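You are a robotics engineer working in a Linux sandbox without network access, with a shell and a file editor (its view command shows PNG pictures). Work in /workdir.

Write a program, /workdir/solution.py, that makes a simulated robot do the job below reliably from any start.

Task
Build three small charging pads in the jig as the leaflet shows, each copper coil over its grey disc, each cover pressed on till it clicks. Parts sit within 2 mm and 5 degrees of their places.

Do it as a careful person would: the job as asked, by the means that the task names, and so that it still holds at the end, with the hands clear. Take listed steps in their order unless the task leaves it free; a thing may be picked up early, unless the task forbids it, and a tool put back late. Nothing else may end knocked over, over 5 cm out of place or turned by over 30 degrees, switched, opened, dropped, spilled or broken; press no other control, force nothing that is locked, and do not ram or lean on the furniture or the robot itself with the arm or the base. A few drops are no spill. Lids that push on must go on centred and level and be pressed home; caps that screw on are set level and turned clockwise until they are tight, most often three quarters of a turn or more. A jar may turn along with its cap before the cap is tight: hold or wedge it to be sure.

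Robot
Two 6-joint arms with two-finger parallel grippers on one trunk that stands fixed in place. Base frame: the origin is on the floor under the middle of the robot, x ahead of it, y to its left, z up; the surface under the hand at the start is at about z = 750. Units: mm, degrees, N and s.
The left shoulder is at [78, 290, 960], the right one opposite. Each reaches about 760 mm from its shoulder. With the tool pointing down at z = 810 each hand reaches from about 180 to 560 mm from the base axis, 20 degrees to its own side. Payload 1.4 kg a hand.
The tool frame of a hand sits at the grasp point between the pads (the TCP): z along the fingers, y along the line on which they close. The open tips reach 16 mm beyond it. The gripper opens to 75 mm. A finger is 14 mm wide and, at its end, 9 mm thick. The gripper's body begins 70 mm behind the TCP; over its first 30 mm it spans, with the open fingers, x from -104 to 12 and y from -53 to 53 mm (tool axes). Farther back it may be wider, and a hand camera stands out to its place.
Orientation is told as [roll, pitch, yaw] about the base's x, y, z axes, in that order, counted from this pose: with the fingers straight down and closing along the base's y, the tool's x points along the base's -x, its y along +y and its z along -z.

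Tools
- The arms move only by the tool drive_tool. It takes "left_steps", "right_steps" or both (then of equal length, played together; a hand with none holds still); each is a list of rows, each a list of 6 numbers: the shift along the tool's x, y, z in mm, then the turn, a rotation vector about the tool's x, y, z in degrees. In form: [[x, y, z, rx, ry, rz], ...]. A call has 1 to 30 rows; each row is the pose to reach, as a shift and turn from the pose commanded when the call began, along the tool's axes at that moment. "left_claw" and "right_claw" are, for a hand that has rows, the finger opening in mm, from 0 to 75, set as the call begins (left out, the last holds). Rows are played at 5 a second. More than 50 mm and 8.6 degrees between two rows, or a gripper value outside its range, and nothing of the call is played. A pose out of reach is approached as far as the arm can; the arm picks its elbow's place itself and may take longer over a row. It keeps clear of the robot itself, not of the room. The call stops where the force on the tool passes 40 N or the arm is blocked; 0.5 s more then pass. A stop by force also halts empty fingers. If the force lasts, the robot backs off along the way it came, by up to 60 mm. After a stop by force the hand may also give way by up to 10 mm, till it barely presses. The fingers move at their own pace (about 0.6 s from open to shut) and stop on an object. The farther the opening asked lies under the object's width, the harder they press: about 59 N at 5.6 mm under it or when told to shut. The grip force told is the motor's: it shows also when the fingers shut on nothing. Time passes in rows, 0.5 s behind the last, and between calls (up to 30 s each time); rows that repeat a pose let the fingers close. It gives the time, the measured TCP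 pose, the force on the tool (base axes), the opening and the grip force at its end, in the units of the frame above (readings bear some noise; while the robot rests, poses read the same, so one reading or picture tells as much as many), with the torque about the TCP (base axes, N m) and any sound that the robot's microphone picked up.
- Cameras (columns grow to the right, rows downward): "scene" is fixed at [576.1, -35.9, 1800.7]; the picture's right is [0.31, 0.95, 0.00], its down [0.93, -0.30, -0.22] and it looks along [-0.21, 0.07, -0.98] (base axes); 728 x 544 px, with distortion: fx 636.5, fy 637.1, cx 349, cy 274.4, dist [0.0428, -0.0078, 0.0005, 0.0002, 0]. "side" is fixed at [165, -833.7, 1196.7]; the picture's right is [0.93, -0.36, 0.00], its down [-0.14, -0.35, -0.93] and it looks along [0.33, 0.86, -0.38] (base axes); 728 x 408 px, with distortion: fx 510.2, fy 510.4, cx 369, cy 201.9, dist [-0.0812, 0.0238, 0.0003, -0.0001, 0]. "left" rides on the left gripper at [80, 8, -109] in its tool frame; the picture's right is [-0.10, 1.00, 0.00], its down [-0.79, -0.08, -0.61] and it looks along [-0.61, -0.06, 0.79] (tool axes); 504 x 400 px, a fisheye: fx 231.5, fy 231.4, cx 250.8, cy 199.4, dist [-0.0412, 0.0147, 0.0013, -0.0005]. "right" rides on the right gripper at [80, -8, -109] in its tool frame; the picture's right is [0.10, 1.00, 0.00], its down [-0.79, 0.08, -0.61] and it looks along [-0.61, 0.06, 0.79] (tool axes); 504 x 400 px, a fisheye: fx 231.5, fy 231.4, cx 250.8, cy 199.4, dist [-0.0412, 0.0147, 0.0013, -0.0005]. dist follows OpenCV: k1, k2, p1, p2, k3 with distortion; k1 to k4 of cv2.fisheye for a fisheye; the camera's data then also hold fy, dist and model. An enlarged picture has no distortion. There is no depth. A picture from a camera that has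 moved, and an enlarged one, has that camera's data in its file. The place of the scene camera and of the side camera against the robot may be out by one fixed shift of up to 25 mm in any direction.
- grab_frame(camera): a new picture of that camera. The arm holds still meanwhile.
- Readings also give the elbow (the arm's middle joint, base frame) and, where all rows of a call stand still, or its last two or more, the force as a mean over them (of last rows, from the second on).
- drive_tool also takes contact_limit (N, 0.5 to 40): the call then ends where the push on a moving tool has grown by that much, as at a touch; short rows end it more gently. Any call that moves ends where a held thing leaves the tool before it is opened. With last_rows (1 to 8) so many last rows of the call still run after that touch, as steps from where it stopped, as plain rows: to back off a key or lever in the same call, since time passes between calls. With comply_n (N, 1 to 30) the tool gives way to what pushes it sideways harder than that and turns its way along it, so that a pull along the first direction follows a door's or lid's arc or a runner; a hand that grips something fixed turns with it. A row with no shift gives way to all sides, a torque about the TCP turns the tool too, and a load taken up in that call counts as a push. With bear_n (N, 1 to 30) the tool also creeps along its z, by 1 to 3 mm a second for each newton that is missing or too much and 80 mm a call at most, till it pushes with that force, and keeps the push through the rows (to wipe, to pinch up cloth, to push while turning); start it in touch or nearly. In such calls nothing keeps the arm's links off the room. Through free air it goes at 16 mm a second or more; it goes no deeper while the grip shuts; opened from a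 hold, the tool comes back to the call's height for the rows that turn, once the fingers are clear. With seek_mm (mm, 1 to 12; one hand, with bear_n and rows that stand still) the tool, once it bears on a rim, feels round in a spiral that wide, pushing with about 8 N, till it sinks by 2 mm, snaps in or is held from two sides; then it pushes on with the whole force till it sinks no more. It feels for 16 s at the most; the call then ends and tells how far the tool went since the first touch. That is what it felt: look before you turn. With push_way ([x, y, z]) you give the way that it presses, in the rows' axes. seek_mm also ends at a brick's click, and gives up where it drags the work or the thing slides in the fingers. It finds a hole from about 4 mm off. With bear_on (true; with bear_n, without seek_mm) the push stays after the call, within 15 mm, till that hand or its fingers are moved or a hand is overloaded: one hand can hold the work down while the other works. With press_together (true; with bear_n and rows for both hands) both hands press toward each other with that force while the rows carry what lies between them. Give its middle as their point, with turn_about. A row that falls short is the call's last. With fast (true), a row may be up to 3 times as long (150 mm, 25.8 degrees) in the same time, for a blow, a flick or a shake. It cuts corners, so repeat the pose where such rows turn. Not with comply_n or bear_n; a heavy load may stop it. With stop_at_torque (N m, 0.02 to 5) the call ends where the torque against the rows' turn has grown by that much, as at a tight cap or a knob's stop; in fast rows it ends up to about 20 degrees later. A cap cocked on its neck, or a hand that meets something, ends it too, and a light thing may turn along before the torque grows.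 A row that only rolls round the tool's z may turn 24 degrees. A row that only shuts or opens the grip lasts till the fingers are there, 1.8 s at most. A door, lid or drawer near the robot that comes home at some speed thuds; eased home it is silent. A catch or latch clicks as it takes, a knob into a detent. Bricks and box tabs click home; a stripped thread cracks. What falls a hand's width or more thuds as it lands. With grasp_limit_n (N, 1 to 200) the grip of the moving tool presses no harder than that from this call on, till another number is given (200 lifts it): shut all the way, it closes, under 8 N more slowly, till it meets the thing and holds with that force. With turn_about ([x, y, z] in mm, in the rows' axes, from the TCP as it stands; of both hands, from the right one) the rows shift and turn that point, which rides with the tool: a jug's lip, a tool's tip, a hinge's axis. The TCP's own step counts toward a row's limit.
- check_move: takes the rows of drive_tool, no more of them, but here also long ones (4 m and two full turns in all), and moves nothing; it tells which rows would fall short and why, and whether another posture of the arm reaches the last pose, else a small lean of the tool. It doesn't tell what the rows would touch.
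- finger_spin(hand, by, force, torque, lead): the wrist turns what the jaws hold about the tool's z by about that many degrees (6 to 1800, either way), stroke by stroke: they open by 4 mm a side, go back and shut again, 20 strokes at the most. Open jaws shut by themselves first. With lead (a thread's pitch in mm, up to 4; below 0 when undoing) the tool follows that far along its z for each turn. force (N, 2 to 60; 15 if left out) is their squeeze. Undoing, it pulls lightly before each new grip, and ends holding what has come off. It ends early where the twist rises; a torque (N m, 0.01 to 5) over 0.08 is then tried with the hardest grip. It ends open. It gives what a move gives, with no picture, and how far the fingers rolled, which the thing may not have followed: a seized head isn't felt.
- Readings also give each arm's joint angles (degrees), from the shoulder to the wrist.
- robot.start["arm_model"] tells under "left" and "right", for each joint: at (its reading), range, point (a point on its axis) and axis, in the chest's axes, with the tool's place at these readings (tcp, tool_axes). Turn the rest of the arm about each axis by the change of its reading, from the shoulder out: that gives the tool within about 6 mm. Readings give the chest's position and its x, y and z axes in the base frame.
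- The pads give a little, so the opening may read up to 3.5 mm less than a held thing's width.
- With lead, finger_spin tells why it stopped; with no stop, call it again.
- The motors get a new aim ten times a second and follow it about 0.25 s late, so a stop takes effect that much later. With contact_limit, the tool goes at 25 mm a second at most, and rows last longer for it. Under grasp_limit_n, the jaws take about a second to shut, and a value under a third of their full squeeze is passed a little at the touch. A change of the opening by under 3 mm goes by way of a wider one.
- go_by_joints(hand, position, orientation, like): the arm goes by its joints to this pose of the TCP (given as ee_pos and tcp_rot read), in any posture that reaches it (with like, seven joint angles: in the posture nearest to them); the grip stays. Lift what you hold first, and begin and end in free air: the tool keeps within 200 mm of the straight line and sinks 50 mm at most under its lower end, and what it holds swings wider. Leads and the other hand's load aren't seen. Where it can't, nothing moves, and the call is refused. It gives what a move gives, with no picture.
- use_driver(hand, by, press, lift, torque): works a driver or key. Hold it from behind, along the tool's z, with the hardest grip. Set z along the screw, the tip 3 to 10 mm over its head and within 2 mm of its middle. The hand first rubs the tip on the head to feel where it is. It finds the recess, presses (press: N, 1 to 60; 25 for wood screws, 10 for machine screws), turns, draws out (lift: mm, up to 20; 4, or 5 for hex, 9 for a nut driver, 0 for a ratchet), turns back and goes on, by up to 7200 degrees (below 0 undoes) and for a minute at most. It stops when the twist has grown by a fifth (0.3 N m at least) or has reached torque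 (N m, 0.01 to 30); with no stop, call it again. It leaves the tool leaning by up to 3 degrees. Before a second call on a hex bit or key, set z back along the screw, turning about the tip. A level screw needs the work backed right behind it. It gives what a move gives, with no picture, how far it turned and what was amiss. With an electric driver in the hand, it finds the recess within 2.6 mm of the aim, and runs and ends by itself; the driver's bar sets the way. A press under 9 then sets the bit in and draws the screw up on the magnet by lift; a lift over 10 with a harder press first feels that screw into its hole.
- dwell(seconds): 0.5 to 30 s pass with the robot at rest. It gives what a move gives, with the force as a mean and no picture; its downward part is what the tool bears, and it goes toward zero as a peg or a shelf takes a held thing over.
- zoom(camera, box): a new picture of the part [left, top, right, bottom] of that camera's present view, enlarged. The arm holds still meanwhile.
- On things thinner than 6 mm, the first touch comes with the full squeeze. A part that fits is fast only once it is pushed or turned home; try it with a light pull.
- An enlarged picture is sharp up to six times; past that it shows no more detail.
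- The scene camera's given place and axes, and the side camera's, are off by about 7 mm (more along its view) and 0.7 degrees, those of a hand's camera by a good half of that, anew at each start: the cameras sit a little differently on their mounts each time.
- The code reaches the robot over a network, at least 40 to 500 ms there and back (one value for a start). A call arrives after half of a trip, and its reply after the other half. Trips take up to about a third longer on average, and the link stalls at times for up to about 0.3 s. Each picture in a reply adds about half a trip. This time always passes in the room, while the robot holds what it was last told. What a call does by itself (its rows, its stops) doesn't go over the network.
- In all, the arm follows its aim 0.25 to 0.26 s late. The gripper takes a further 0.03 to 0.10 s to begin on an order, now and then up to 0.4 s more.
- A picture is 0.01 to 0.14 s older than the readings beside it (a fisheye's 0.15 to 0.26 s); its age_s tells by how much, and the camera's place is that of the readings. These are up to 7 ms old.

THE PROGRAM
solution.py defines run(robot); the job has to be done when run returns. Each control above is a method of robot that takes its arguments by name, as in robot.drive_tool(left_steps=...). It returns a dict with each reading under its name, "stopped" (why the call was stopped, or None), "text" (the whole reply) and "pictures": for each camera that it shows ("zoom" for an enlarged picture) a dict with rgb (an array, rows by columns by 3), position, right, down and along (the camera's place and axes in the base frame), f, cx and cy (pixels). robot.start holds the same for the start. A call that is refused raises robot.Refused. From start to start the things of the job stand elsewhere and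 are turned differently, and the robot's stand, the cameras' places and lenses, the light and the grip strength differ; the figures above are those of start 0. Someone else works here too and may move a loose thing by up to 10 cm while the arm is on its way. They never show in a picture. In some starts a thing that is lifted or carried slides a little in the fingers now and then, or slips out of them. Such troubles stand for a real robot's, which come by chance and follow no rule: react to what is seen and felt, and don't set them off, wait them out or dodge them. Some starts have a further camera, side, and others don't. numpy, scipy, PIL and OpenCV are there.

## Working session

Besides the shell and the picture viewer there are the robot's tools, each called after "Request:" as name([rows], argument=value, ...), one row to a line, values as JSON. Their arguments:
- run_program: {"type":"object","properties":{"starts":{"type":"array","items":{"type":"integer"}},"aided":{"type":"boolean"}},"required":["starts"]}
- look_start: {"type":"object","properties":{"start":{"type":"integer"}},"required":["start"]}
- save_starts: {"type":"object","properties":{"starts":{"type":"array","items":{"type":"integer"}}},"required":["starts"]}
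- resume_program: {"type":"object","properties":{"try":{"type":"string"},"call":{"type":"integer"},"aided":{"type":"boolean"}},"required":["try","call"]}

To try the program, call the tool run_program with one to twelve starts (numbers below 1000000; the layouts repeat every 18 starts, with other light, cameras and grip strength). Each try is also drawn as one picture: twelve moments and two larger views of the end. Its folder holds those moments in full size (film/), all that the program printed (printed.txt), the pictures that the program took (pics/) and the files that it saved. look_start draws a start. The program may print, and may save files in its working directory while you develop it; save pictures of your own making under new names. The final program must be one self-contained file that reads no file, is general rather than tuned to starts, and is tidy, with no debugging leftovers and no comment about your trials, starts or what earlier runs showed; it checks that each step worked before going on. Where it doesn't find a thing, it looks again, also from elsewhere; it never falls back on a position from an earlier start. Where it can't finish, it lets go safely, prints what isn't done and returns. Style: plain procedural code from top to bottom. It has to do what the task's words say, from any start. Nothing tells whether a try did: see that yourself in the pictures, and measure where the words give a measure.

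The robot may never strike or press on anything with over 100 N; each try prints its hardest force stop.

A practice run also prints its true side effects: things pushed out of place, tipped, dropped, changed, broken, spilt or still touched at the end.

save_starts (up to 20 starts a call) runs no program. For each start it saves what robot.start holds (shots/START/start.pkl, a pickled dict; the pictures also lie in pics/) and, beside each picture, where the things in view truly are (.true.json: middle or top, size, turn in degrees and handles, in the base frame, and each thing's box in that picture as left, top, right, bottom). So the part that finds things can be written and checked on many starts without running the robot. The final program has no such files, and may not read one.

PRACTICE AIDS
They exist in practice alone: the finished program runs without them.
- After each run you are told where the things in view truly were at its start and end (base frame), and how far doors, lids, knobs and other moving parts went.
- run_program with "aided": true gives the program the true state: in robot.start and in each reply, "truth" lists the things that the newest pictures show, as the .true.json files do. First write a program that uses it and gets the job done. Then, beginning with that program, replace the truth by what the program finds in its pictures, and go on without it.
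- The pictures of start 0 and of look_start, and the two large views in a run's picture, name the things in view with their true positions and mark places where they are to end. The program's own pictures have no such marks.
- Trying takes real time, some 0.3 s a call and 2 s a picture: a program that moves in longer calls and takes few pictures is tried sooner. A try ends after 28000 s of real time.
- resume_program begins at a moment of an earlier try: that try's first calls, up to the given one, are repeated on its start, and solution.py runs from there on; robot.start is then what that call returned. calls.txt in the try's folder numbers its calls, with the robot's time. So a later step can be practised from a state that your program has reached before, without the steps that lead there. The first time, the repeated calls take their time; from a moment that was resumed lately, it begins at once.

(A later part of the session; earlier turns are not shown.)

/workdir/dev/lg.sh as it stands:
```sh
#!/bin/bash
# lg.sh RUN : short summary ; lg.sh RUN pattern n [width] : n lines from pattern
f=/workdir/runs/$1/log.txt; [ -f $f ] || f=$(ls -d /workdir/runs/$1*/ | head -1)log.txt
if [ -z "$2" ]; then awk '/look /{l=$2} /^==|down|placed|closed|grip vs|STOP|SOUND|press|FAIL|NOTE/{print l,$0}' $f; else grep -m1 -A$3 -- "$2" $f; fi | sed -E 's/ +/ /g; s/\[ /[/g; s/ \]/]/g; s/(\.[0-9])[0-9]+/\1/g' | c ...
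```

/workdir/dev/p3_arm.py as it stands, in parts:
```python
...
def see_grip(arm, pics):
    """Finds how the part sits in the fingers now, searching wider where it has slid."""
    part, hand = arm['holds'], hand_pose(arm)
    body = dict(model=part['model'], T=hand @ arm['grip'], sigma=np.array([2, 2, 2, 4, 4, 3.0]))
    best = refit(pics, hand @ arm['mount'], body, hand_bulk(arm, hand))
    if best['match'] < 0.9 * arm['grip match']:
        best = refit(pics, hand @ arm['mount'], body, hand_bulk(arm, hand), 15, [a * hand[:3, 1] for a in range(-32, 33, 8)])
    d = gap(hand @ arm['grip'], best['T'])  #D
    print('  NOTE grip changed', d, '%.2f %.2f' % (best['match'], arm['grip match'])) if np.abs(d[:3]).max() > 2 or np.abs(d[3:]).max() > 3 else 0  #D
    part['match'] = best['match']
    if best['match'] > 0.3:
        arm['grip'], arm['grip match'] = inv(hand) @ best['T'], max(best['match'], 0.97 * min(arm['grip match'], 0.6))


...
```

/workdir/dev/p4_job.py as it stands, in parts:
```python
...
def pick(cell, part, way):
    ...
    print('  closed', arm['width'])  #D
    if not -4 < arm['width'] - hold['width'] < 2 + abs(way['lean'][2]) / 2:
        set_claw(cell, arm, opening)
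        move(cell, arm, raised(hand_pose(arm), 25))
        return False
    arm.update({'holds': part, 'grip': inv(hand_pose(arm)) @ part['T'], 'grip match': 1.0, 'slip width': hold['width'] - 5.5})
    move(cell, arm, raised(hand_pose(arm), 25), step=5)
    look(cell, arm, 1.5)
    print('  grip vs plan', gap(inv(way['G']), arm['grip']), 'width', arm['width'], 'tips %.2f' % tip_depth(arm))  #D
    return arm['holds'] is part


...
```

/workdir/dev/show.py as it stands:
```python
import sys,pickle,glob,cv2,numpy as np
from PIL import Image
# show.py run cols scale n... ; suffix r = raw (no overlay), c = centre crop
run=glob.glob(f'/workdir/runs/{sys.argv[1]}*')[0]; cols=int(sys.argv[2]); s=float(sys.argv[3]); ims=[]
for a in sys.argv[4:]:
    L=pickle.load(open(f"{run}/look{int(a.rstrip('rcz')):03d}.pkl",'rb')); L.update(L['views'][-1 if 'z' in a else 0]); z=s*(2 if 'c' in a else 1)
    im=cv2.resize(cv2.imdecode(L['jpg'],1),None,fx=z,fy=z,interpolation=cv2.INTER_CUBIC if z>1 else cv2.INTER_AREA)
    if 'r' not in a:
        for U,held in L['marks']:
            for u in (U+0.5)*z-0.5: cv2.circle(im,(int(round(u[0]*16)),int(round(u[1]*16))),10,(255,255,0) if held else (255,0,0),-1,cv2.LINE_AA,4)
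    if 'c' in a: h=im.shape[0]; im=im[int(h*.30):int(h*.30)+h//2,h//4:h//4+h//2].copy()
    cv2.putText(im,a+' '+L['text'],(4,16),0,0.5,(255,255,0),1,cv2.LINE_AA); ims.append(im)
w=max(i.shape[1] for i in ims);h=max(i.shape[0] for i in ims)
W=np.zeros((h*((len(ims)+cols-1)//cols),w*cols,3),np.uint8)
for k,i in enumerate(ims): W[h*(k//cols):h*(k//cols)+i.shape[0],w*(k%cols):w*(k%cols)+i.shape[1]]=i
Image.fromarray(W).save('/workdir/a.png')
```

View /workdir/a.png

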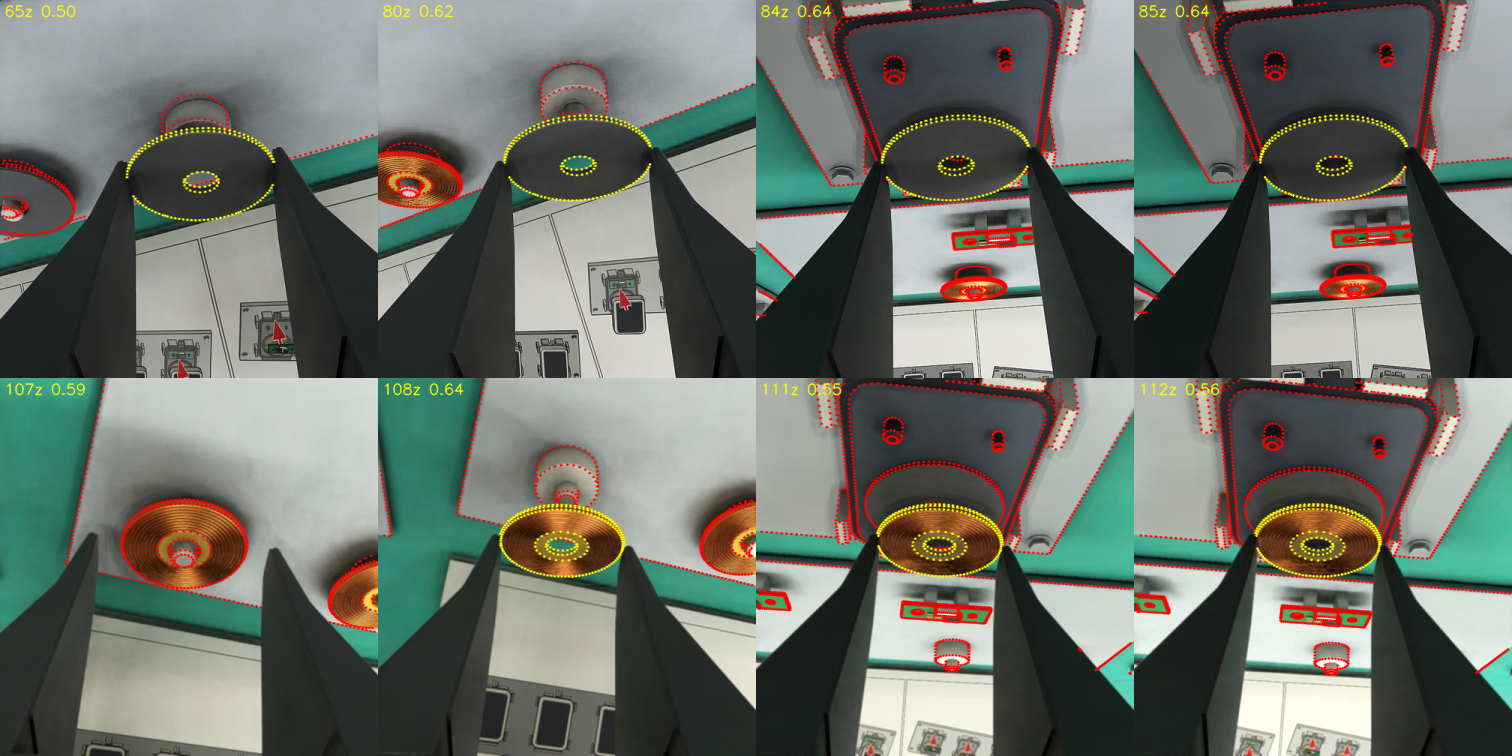

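```bash
cd /workdir; python dev/show.py 019_start1 4 0.75 86z 87z 88z 92z 113z 114z 116z 117z
```

```text
(no output)
```

View /workdir/a.png

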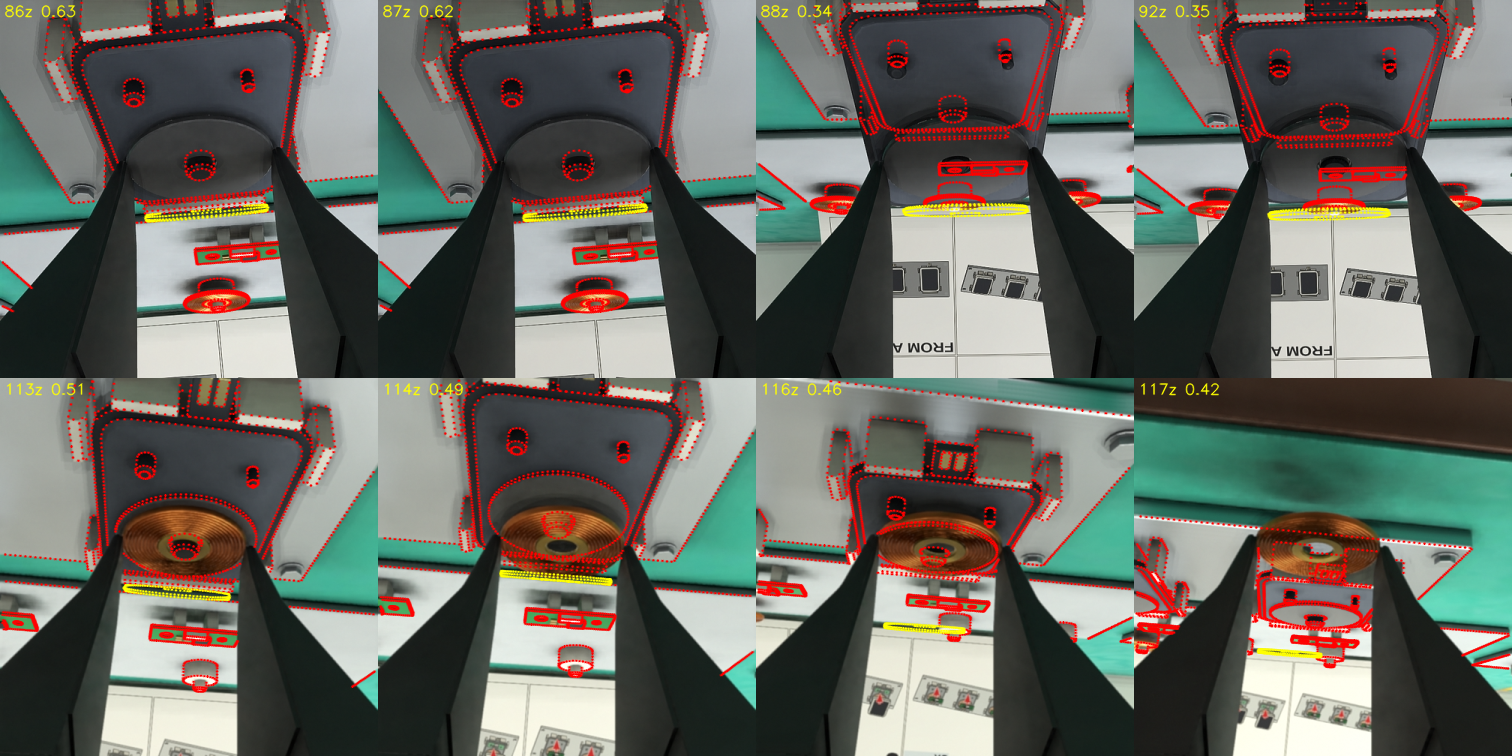

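```bash
cd /workdir; for s in 6 7 13 14; do echo "--- $s"; dev/lg.sh 019_start$s "" "" 100 | grep -v "closed" | awk '/grip changed/{c++; if(c>2)next} !/grip changed/{c=0} {print}' | sed 's/NOTE grip changed/CH/; s/grip vs plan/G/; s/width [0-9.]* //; s/lowest/lo/; s/ tilt.*//; s/STOPPED stopped in//' | head -$([ $s = 6 ] && echo 70 || echo 38); done
```

```text
--- 6
 == shell [459.0 269.2 766.] nest 0 left (0, 0, 0) 2.9
8 G [-0.0 0.0 -0.5 -0.4 -1.2 0.2] tips 5.3
12 down 2 [-0.1 0.3 0.1 0.3 0.2 -0.0] lo 0.0 [-2.8 1.8 2.5]
13 placed [-0.0 0.1 -0.0 -0.0 0.1 0.0]
13 == shell [559.4 270.5 766.] nest 1 left (0, 0, 0) 82.9
21 G [0.1 0.0 -0.7 -1.1 0.1 0.0] tips 5.7
28 down 2 [-0.2 0.2 0.2 0.0 0.3 -0.2] lo 0.0 [-7.2 7.4 2.6]
29 placed [-0.0 0.2 0.0 0.1 0.1 -0.2]
29 == shell [358.6 267.4 766.] nest 2 left (25, 0, 0) 161.5
33 G [-0.0 0.0 -0.1 -1.2 -0.2 0.4] tips 5.3
37 down 2 [-0.4 0.0 2.2 0.0 0.5 -0.0] lo 0.0 [-6.3 11. 0.9]
38 down 7 [0.6 -0.4 0.0 -0.1 -0.2 0.0] lo 0.0 [4.3 -9.2 4.1]
39 placed [0.5 -0.1 0.0 0.1 -0.1 0.0]
39 == disc [527.9 145.7 766.] nest 0 left (10, 0, 0) 223.2
48 G [-1.0 -0.0 1.7 -0.0 -0.0 0.2] tips 0.3
52 down 2 [-0.1 0.1 0.7 0.2 0.3 0.3] lo 1.0 [-1.8 0.2 1.7]
53 placed [1.1 0.0 -1.6 -0.1 -0.9 0.3]
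53 == disc [527.1 70.5 766.] nest 1 left (15, 0, 0) 299.8
60 G [-1.0 -0.0 -0.3 0.8 -0.1 -0.8] tips 2.7
66 down 2 [-0.3 0.2 3.2 0.1 0.3 0.1] lo 3.6 [-3.5 4. 2.1]
67 placed [0.6 0.2 -1.1 0.0 -0.7 -0.3]
67 == disc [526.5 -4.9 766.] nest 2 right (20, 0, 0) 381.3
75 G [-0.3 0.1 1.3 -0.1 -0.8 0.7] tips 0.8
76 CH [28.1 -0.0 -0.6 0.2 32.5 -0.3] 0.5 0.5
77 CH [-7.3 1.8 0.4 -1.2 0.0 0.3] 0.4 0.5
133 NOTE slipped disc 27.7 1072.9 [349.7 -127.0 899.9]
133 SOUND heard: thud
133  row 5 (right hand): the held thing left the tool; the commanded pose is now t
133 FAIL lost disc
133 == coil [523.3 -232.7 766.] nest 0 right (10, 0, 0) 1080.3
140 G [-1.8 0.0 -0.2 -0.0 -1.8 0.2] tips 1.8
148 down 2 [-0.1 -0.4 1.0 -0.3 -0.8 0.5] lo 2.1 [-0.8 -0.2 2.]
149 placed [-0.2 -0.3 -0.3 -0.6 -2.1 0.5]
149 == coil [524.6 -156.9 766.] nest 1 right (10, 0, 0) 1172.6
160 == coil [525.6 -157.5 766.] nest 1 right (10, 0, 0) 1221.2
165 G [-2.5 -0.0 0.3 0.7 -1.6 0.] tips 1.6
169 down 2 [-0.4 0. 0.8 -0.8 0.9 -0.4] lo 2.2 [-3.1 -2.7 2.1]
170 placed [-0.5 -0.0 0.0 -0.2 -1.6 -0.3]
170 == board [448.7 -142.8 766.] nest 1 right (0, 0, 0) 1270.1
180 G [-1.7 0. -0.8 2. -0.5 -0.1] tips 3.4
184 down 2 [-0.0 -0.0 4. -0.8 -0.6 -0.1] lo 2.8 [-2.4 -2.6 4.3]
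185 down 7 [0.9 0.4 2.3 -0.6 -0.7 0.3] lo 2.8 [-0.2 -0.3 6.9]
186 placed [-0. 0.3 0.6 -0.4 -0.3 0.5]
186 == board [450.2 57.8 766.] nest 0 left (0, 0, 0) 1343.7
194 G [0.1 -0.0 -0.3 -1.1 0.8 0.4] tips 2.7
199 down 2 [0.0 0.3 4.0 0.1 -0.5 -0.1] lo 2.7 [-4.1 3.7 2.5]
200 down 7 [0.8 -0.1 1.8 -0.2 -0.9 -0.2] lo 2.7 [-4.3 2.4 5.]
201 placed [-0.0 0.0 0.3 0.0 -0.5 -0.0]
201 == cover [314.9 -366.4 766.] nest 0 right (0, 0, 0) 1422.3
211 G [0.5 -0.0 -0.4 0.2 -1.2 0.4] tips -0.8
323 FAIL still held
--- 7
 == shell [427.3 337.5 766.] nest 0 left (0, 0, 0) 2.3
7 G [0.0 -0.0 -0.2 2.8 -0.7 -0.1] tips 6.1
12 down 2 [-0.1 -0.0 0.2 0.3 0.3 -0.0] lo 0.0 [-6.3 2.6 3.]
13 placed [-0.0 -0.1 0.2 -0. 0.3 0.0]
13 == shell [526.9 337.3 766.] nest 1 left (0, 0, 0) 79.2
17 G [0.4 0.0 -0.3 -0.9 0.3 0.7] tips 5.3
22 down 2 [-0.1 0.3 0.9 0.2 0.3 -0.0] lo 0.0 [-3.1 1.5 2.7]
23 placed [-0.1 0.2 0.0 0.1 0.2 -0.0]
23 == fetch [626.9 336.6 766.] left (20, -90, 0)
26  row 2 (left hand): the held thing left the tool; the commanded pose is now the
26 == fetch [626.6 336.6 766.] left (20, -90, 0)
31 G [1.0 0.1 0.4 -0.2 0.8 -0.1] tips -5.5
36 placed [0.8 0.4 0. -0. -0. 0.0]
36 == shell [427.4 338.3 766.] nest 2 left (15, 0, 0) 198.4
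43 G [0.2 -0.0 -0.6 1.0 0.7 -0.4] tips 5.6
44 CH [0.0 0.0 -2.7 0.6 -1.8 -0.1] 0.5 0.5
63 down 2 [-0.0 0.0 1.4 -0.3 -2.1 -0.6] lo 0.0 [0.2 -0.4 2.]
64 placed [0.2 0. 0.0 0.2 -0.1 -0.5]
64 == disc [591.7 182.8 766.] nest 0 left (15, 0, 0) 339.8
74 == disc [592.1 183.3 766.] nest 0 left (15, 0, 0) 384.3
81 G [-1.0 -0.0 0.4 0.5 -0.4 0.0] tips 1.8
86 down 2 [-0.3 0.0 2.1 -0.1 1.3 0.] lo 2.8 [-2.3 1.5 2.9]
87 placed [1.0 0.2 -1.1 0.1 -3.2 -0.2]
87 == disc [592.0 106.8 766.] nest 1 left (20, 0, 0) 450.9
93 G [1.1 -0.0 1.2 0.3 -0.5 -0.0] tips 0.4
94 CH [25.8 -1.9 1.6 -0.4 34.9 0.2] 0.6 0.5
102 CH [45.8 -0.4 -1.3 -0.1 0.1 0.0] 0.4 0.4
126 NOTE slipped disc 27.4 754.1 [470.4 -28.5 834.4]
126  row 4 (left hand): the held thing left the tool; the commanded pose is now th
126 FAIL lost disc
126 == disc [592.7 30.9 766.] nest 2 left (25, 0, 0) 763.3
136 == disc [592.9 30.9 766.] nest 2 left (30, 0, 0) 819.1
147 G [-0.9 -0.1 0.7 1.0 2.1 -0.3] tips 2.1
151 down 2 [1.1 -0.1 4.2 -0.7 -0.5 -0.1] lo 1.2 [-5.6 9.3 3.9]
151 CH [34.7 -1.8 -2.1 0.7 23.4 0.2] 0.5 0.5
152 down 7 [37.7 -2.2 -1.4 0.0 22.5 -0.0] lo 1.2 [-0.7 0.8 5.3]
152 CH [0.3 5.7 -0.5 -0.5 -2.5 0.0] 0.4 0.5
158 CH [-16.8 -1.4 -0.0 -0.0 0.9 -0.0] 0.4 0.5
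--- 13
 == shell [549.4 260.6 766.] nest 0 left (0, 0, 0) 1.9
7 G [0.5 0.0 -0.4 -0.9 0.8 1.1] tips 5.5
13 down 2 [-0.2 0.2 0.1 0.3 0.2 0.0] lo 0.0 [-0.9 0.1 2.5]
14 placed [-0.1 0.1 -0.0 -0.0 0.0 0.1]
14 == shell [450.6 278.3 766.] nest 1 left (5, 0, 0) 88.5
20 G [-0.4 0.0 -0.1 -0.0 -0.4 -0.0] tips 4.6
26 down 2 [-0.1 0.3 0.0 -0.1 0.1 -0.0] lo 0.0 [-3.7 3.8 2.8]
27 placed [-0.1 0.3 -0.0 0.1 -0.0 -0.0]
27 == fetch [647.4 240.9 766.] left (30, -90, 0)
31 CH [1.7 0.0 0.0 0.2 0.2 7.5] 0.4 1.0
32 G [-0.7 0.1 0.8 -3.8 1.6 -6.4] tips -5.1
37 placed [0.5 0.4 0. 0. 0. 0.1]
37 == fetch [451.2 278.2 766.] left (0, 0, 0)
42 G [0.0 0.0 0.1 0.3 -0.8 -0.1] tips 4.5
47 placed [-0.4 -0.8 0. 0. 0. -0.3]
47 == fetch [548.6 259.1 766.] left (0, 0, 0)
53 G [0.1 0.0 0.3 -0.2 0.6 0.5] tips 4.3
58 placed [0.4 1.1 0. 0. 0. 0.3]
58 == fetch [451.2 279.4 766.] left (0, 0, 0)
62 G [0.5 0.0 0.5 0.3 -0.1 -0.3] tips 4.0
67 placed [-0.4 0.5 0. 0. 0. 0.0]
67 == fetch [548.7 260.4 766.] left (0, 0, 0)
75 G [0.1 0.0 0.0 0.3 0.8 0.2] tips 4.7
80 placed [0.3 -0.0 0. 0. 0. 0.3]
80 == disc [599.0 123.5 766.] nest 0 left (20, 0, 0) 420.2
83 CH [2.2 0.0 -0.9 -1.9 0.6 0.3] 0.5 1.0
84 G [-1.4 -0.0 2.4 1.9 0.5 -1.2] tips 0.8
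85 CH [29.1 -2. -1.6 0.1 32.4 1.2] 0.5 0.5
87 CH [-3.9 -0.8 0.5 -0.0 0.2 -0.1] 0.4 0.5
93 down 2 [1.4 -1.8 9.0 0.1 18.5 -0.0] lo 12.2 [2.2 -2.6 -4.3]
93 CH [12.3 1.5 -2.0 -0.5 -0.7 -0.0] 0.5 0.4
94 down 7 [13.4 0.6 4.7 -0.1 17.8 0.0] lo 12.2 [-3. 3.1 4.]
94 CH [69.0 -5.3 1.2 -1.4 -3.5 0.2] 0.4 0.5
95 CH [-9.7 -6.6 -1.5 1.2 -1.0 -0.4] 0.5 0.5
101 down 2 [-20.5 -2.8 18. -0.5 19.8 -0.6] lo 18.5 [2.4 -1.3 -2.6]
101 CH [35.3 -0.5 1.0 -1.0 -4.2 0.1] 0.5 0.5
105 CH [0.9 0.1 2.4 0.0 -0.6 0.0] 0.5 0.5
187 FAIL still held
--- 14
 == shell [338.4 368.3 766.] nest 0 left (0, 0, 0) 1.7
7 G [0.3 0. -0.5 0.7 0.6 0.0] tips 5.4
12 down 2 [-0.3 -0.0 0.5 0.2 0.7 -0.0] lo 0.0 [-3.8 1.1 3.1]
13 placed [-0.2 -0.0 0.3 -0.1 0.2 0.0]
13 == shell [437.2 355.4 766.] nest 1 left (0, 0, 0) 77.1
19 G [1.0 -0.0 -0.9 1.4 -1.1 0.1] tips 6.2
24 down 2 [-0.2 0.2 0.2 0.2 0.1 -0.1] lo 0.0 [-5.4 4.2 2.3]
25 placed [-0.0 0.1 0.0 -0.0 0.1 -0.1]
25 == shell [536.1 342.5 766.] nest 2 left (0, 0, 0) 143.2
29 G [-0.7 0.0 -0.8 -2.8 -0.2 0.2] tips 6.7
37 down 2 [-0.2 0.2 -0.0 0.1 0.1 -0.1] lo 0.0 [-6.7 7.2 2.5]
38 placed [-0.1 0.2 -0.0 0.1 0.1 -0.1]
38 == disc [519.8 227.2 766.] nest 0 left (10, 0, 0) 211.3
42 G [-2.2 0.0 1.0 -0.0 0.6 0.2] tips 1.2
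47 down 2 [-0.3 -0.0 1.2 0.3 1.2 -0.1] lo 2.6 [-2.4 1.8 2.8]
48 placed [1.1 0.0 -1.3 -0.2 -1.1 -0.1]
48 == disc [520.9 150.8 766.] nest 1 left (10, 0, 0) 277.6
53 G [-1.1 -0.0 1.8 0.3 0.8 0.3] tips 0.3
58 down 2 [0.0 0.2 0.3 0.2 1.4 -0.0] lo 1.8 [-0.9 1.3 2.3]
59 placed [1.4 0.3 -1.6 0.0 -3.5 -0.1]
59 == disc [522.3 75.0 766.] nest 2 left (10, 0, 0) 349.6
65 G [-0.3 -0.0 0.7 0.9 -0.4 -0.4] tips 1.5
73 down 2 [0.3 0.4 2.0 0.0 -0.1 -0.3] lo 3.0 [-2.6 2.7 1.7]
74 placed [1.5 0.4 -1.9 -0.2 -1.4 -0.2]
74 == coil [525.6 -151.4 766.] nest 1 right (10, 0, 0) 440.7
81 CH [-0.3 0.0 -1.4 -7.7 23.2 -0.1] 0.4 1.0
82 G [-0.5 0.0 2.3 0.2 24.5 -0.0] tips 1.0
82 CH [-31.9 11.1 -2.1 -0.0 31.3 -0.0] 0.6 0.5
83 CH [13.5 4.6 -0.3 -0.0 -1.7 0.0] 0.5 0.6
90 down 2 [65.2 1.0 17.0 0.1 20.7 -0.1] lo 15.9 [1.6 3. -3.6]
90 CH [22.9 6.6 1.3 0.5 -5.8 -0.1] 0.6 0.5
92 CH [-42.6 0.2 0.4 -1.6 0.6 0.2] 0.5 0.6
111  row 4 (right hand): the force on the tool passed its limit at 40 N (the readi
111 CH [-18.4 0.5 -0.8 -2.4 -21.9 1.9] 0.2 0.5
112 CH [-7.0 -0.9 -7.8 2.6 44.4 -13.1] 0.4 0.5
181 FAIL still held
```

```bash
cd /workdir; wc -l dev/p*.py; cat dev/p1_geo.py
```

```text
  250 dev/p1_geo.py
  316 dev/p2_vis.py
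  423 dev/p3_arm.py
  346 dev/p4_job.py
   10 dev/plot.py
 1345 total
"""Builds three charging pads in the jig: shells, ferrite discs, coils, circuit boards, then covers.

The scene camera gives a map of the table. The hand cameras match edge models of the things against their
pictures, which tells where the hand truly is and how a part sits in it. Units are mm, degrees and N.
"""
import itertools
import pickle, time  #D

import cv2
import numpy as np

np.set_printoptions(precision=2, suppress=True, linewidth=220)  #D
say = print  #D
def print(*a): say(*a, file=open('log.txt', 'a'))  #D
# ---------------------------------------------------------------- poses

UP = np.array([0.0, 0.0, 1.0])
POINTING_DOWN = np.diag([-1.0, 1.0, -1.0])


def pose(p=(0, 0, 0), R=None):
    T = np.eye(4)
    T[:3, 3] = p
    if R is not None:
        T[:3, :3] = R
    return T


def turn(v):
    """Rotation matrix of a rotation vector in degrees."""
    return cv2.Rodrigues(np.radians(np.asarray(v, float)))[0]


def turn_vector(R):
    return np.degrees(cv2.Rodrigues(np.ascontiguousarray(R))[0].ravel())


def flat(x, y, z, yaw=0):
    return pose((x, y, z), turn((0, 0, yaw)))


def inv(T):
    return pose(-T[:3, :3].T @ T[:3, 3], T[:3, :3].T)


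def apply(T, P):
    return np.asarray(P, float) @ T[:3, :3].T + T[:3, 3]


def gap(A, B):
    """Shift and turn from pose A to pose B, in the axes both are given in."""
    return np.concatenate([B[:3, 3] - A[:3, 3], turn_vector(B[:3, :3] @ A[:3, :3].T)])


def nudged(T, d):
    return pose(T[:3, 3] + d[:3], turn(d[3:]) @ T[:3, :3])


def raised(T, height):
    return pose(T[:3, 3] + height * UP, T[:3, :3])


def yaw_of(T):
    return np.degrees(np.arctan2(T[1, 0], T[0, 0]))


def tilt_of(T):
    return np.degrees(np.arccos(np.clip(T[2, 2], -1, 1)))


def tool_axes(angles):
    """The tool's axes for the robot's [roll, pitch, yaw]."""
    roll, pitch, yaw = angles
    return turn((0, 0, yaw)) @ turn((0, pitch, 0)) @ turn((roll, 0, 0)) @ POINTING_DOWN


def tool_angles(T):
    R = T[:3, :3] @ POINTING_DOWN
    return np.degrees([np.arctan2(R[2, 1], R[2, 2]), -np.arcsin(R[2, 0]), np.arctan2(R[1, 0], R[0, 0])])


# ---------------------------------------------------------------- edge models

ANY, DARK, LIGHT, REDDER = (0, 0, 0), (-1, -1, -1), (1, 1, 1), (1, 0, 0)


def ring(r, z, x=0.0, y=0.0, n=32):
    a = np.arange(n) * 2 * np.pi / n
    return np.c_[x + r * np.cos(a), y + r * np.sin(a), np.full(n, z)]


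def rounded(hx, hy, r, z, n=3):
    out = []
    for k, (sx, sy) in enumerate(((1, 1), (-1, 1), (-1, -1), (1, -1))):
        a = (k + np.arange(n + 1) / n) * np.pi / 2
        out.append(np.c_[sx * (hx - r) + r * np.cos(a), sy * (hy - r) + r * np.sin(a), np.full(n + 1, z)])
    return np.vstack(out)


def square(x0, x1, y0, y1, z):
    y0, y1 = sorted((y0, y1))
    return np.array([[x0, y0, z], [x1, y0, z], [x1, y1, z], [x0, y1, z]], float)


def solid(*rings, weight=1.0, tone=ANY, foot=True, holes=()):
    """A convex body through stacked rings of equally many corners, with upright holes (x, y, radius).

    tone is the colour it is expected to have over its background; foot tells whether its lowest edge shows.
    """
    V = np.array(rings)
    n = V.shape[1]
    side = np.cross(np.roll(V[1:], -1, 1) - V[:-1], V[1:] - np.roll(V[:-1], -1, 1))
    side /= np.linalg.norm(side, axis=2, keepdims=True)
    up = np.tile(UP, (1, n, 1))
    faces = np.concatenate([-up, side, up])
    around = np.concatenate([V, np.roll(V, -1, 1), faces[:-1], faces[1:]], 2)[0 if foot else 1:]
    upright = np.concatenate([V[:-1], V[1:], side, np.roll(side, 1, 1)], 2)
    planes = np.r_[np.c_[side.reshape(-1, 3), (side * V[:-1]).sum(2).ravel()],
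                   [[0, 0, -1, -V[0, 0, 2]], [0, 0, 1, V[-1, 0, 2]]]]
    mid = V.mean((0, 1))
    return dict(edges=np.r_[around.reshape(-1, 12), upright.reshape(-1, 12)], planes=planes, weight=weight,
                tone=tone, ball=np.r_[mid, np.linalg.norm(V - mid, axis=2).max()], holes=holes)


def bore(x, y, r, z):
    """The two rims of a hole through a plate of thickness z."""
    edges = []
    for height, face in ((0, -UP), (z, UP)):
        loop = ring(r, height, x, y, 20)
        inward = np.cross(UP, np.roll(loop, -1, 0) - loop)
        edges.append(np.c_[loop, np.roll(loop, -1, 0), inward / np.linalg.norm(inward[0]), np.tile(face, (20, 1))])
    return dict(edges=np.vstack(edges), weight=1.0, tone=ANY)


def plate(*rings, holes, **looks):
    return [solid(*rings, holes=holes, **looks)] + [bore(*hole, rings[-1][0, 2]) for hole in holes]


def block(x0, x1, y0, y1, z0, z1, **looks):
    return solid(square(x0, x1, y0, y1, z0), square(x0, x1, y0, y1, z1), **looks)


def post(r, z0, z1, chamfer, x, y, **looks):
    return solid(ring(r, z0, x, y, 16), ring(r, z1 - 1, x, y, 16), ring(r - chamfer, z1, x, y, 16), **looks)


def mark(loop, tone=ANY):
    """An outline on a top face."""
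    out = 0.001 * np.cross(np.roll(loop, -1, 0) - loop, UP)
    return dict(edges=np.c_[loop, np.roll(loop, -1, 0), out + UP, out - UP], weight=1.0, tone=tone)


def contour(points, outward):
    """A dark silhouette line of a finger as the hand's camera sees it."""
    P = np.array(points, float)
    facing, out = np.tile([0.6, 0, -0.8], (len(P) - 1, 1)), 0.001 * np.array(outward)
    return dict(edges=np.c_[P[:-1], P[1:], out + facing, out - facing], weight=1.0, tone=DARK)


def model(pieces, step=1.5):
    """Points along the pieces' edges, with direction, both face normals, weight and tone."""
    E = np.vstack([p['edges'] for p in pieces])
    W = np.concatenate([np.full(len(p['edges']), p['weight']) for p in pieces])
    tone = np.vstack([np.tile(p['tone'], (len(p['edges']), 1)) for p in pieces])
    D = E[:, 3:6] - E[:, :3]
    L = np.linalg.norm(D, axis=1)
    n = np.maximum(1, np.round(L / step).astype(int))
    k = np.repeat(np.arange(len(E)), n)
    t = np.concatenate([(np.arange(i) + 0.5) / i for i in n])
    solids = [p for p in pieces if 'planes' in p]
    return dict(P=E[k, :3] + t[:, None] * D[k], D=(D / L[:, None])[k], N1=E[k, 6:9], N2=E[k, 9:12],
                W=(W * np.minimum(1, L / step))[k], tone=tone[k],
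                solids=solids, balls=np.array([p['ball'] for p in solids]).reshape(-1, 4))


# ---------------------------------------------------------------- the things
# A part's frame lies in the middle of its underside, with x along a pad's length and the tab at -x.
# A tray's frame lies at the height on which its parts rest.

TABLE, RESTING = 750.0, 766.0
FLOOR, POST_X, PINS_X, PEGS_X = 3.9, 10.45, -24.55, 30.1
NESTS = (100, 0, -100)
FINGERTIP = np.array([[7.0, 0, 17.2], [-4.9, 0, 17.2]])


def wall(sides, chamfers):
    sides = np.array(sides, float)
    return solid(square(*sides, -9.9), square(*sides, 3.1), square(*sides + 1.35 * np.array(chamfers), 4.7))


def nest(y):
    pieces = [block(-35.6, 35.6, y - 20.7, y + 20.7, -9.9, 0), wall((39.35, 43.4, y - 22, y + 22), (1, 0, 0, 0))]
    for s in (1, -1):
        pieces.append(wall((-43.4, -39.35, y + 7 * s, y + 22 * s), (0, -1, 0, 0)))
        pieces += [wall((x, x + 14, y + 28.45 * s, y + 32.4 * s), (0, 0, s, 0)) for x in (-36, 22)]
    return pieces


def peg(y):
    return [post(4.05, 0, 6.1, 1, PEGS_X, y, foot=False),
            solid(ring(10.95, -10.4, PEGS_X, y, 16), ring(10.95, 0, PEGS_X, y, 16), weight=0.4)]


def washer(profile, hole):
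    return plate(*(ring(r, z, n=48) for r, z in profile), holes=[(0, 0, hole)])


def finger_bulk(s):
    rings = [square(x, 7.8, 0, s * t, z) for x, t, z in ((-52, 27, -66), (-24, 7.5, -10), (-5, 2.5, 16))]
    return [solid(rings[0], rings[1], weight=0), solid(rings[1], rings[2], weight=0)]


def finger_outline(s):
    return [contour([(7, 0, 16), (-4.9, 0, 15.6), (-24, 0, -10), (-31.8, 0, -25)], (0, -s, 0)),
            contour([(7, 0, 16), (7, 1.2 * s, 16)], (0.6, 0, 0.8)),
            contour([(7.8, 3.1 * s, 13), (7.8, 7.5 * s, -12), (7.8, 14.9 * s, -30)], (0, s, 0))]


MODELS = {
    'jig': model([mark(square(-55.5, 55.05, -154.35, 154.35, -9.9), REDDER)] + sum(map(nest, NESTS), []), 2),
    'peg board': model([mark(square(-64.8, 64.8, -224.85, 224.85, -10.4), REDDER)]
                       + sum(map(peg, range(-190, 191, 76)), []), 2),
    'rack': model([mark(square(-140, 140, -52.6, 52.6, -10.9), REDDER)], 2),
    'shell': model([solid(rounded(38.9, 28.05, 9, 0), rounded(38.9, 28.05, 9, 2.55), tone=DARK),
                    mark(rounded(36.5, 25.55, 6.75, 3), LIGHT), block(-50.85, -38.9, -4.95, 4.95, 0, 2.6, tone=DARK),
                    mark(square(-50.4, -42.9, 0.75, 3.1, 2.63), LIGHT), mark(square(-50.4, -42.9, -3.1, -0.75, 2.63), LIGHT),
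                    post(4.35, FLOOR, 9.9, 0.95, POST_X, 0, tone=DARK), post(1.4, FLOOR, 9.35, 1, PINS_X, 14, tone=DARK),
                    post(2.4, FLOOR, 9.35, 1, PINS_X, -14, tone=DARK)]),
    'disc': model(washer([(21.93, 0), (22.57, 0.46), (22.57, 1.55), (21.93, 2.01)], 5.35)),
    'coil': model(washer([(19.62, 0), (20.03, 0.87), (19.62, 1.73)], 5.1) + [mark(ring(8.6, 1.76, n=24), LIGHT)]),
    'board': model(plate(square(-8.35, 8.35, -21.95, 21.95, 0), square(-8.35, 8.35, -21.95, 21.95, 1.4),
                         holes=[(0, 14.05, 2), (0, -14.05, 3)])
                   + [block(-8.1, -3.9, -5.5, 5.5, 1.43, 4.3, tone=REDDER), block(-2, 6, 0, 8, 1.43, 2.8, tone=DARK)], 1),
    'cover': model([solid(rounded(39.1, 27.9, 8.8, 0), rounded(39.1, 27.9, 8.8, 8.4), rounded(38.85, 27.65, 8.55, 9.8)),
                    mark(rounded(34.05, 23, 4.85, 9.83), DARK)]),
}
FINGER_BULKS = {s: model(finger_bulk(s), 50) for s in (1, -1)}
PALM = model([block(-104, 12, -53, 53, -100, -65, weight=0)], 50)
FINGER_OUTLINES = {s: model(finger_outline(s), 1) for s in (1, -1)}

# What each fixture looks like, and the parts it is stocked with.
STOCK = [
    ('peg board', [('disc', flat(PEGS_X, y, 0)) for y in (190, 114, 38)]
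     + [('coil', flat(PEGS_X, y, 0)) for y in (-190, -114, -38)] + [('board', flat(-47.4, y, 0)) for y in NESTS]),
    ('jig', []),
    ('rack', [('cover', flat(x, 0, 0, 90)) for x in (-100, 0, 100)]),
    ('rack', [('shell', flat(x, 0, 0, 90)) for x in (-100, 0, 100)]),
]
```

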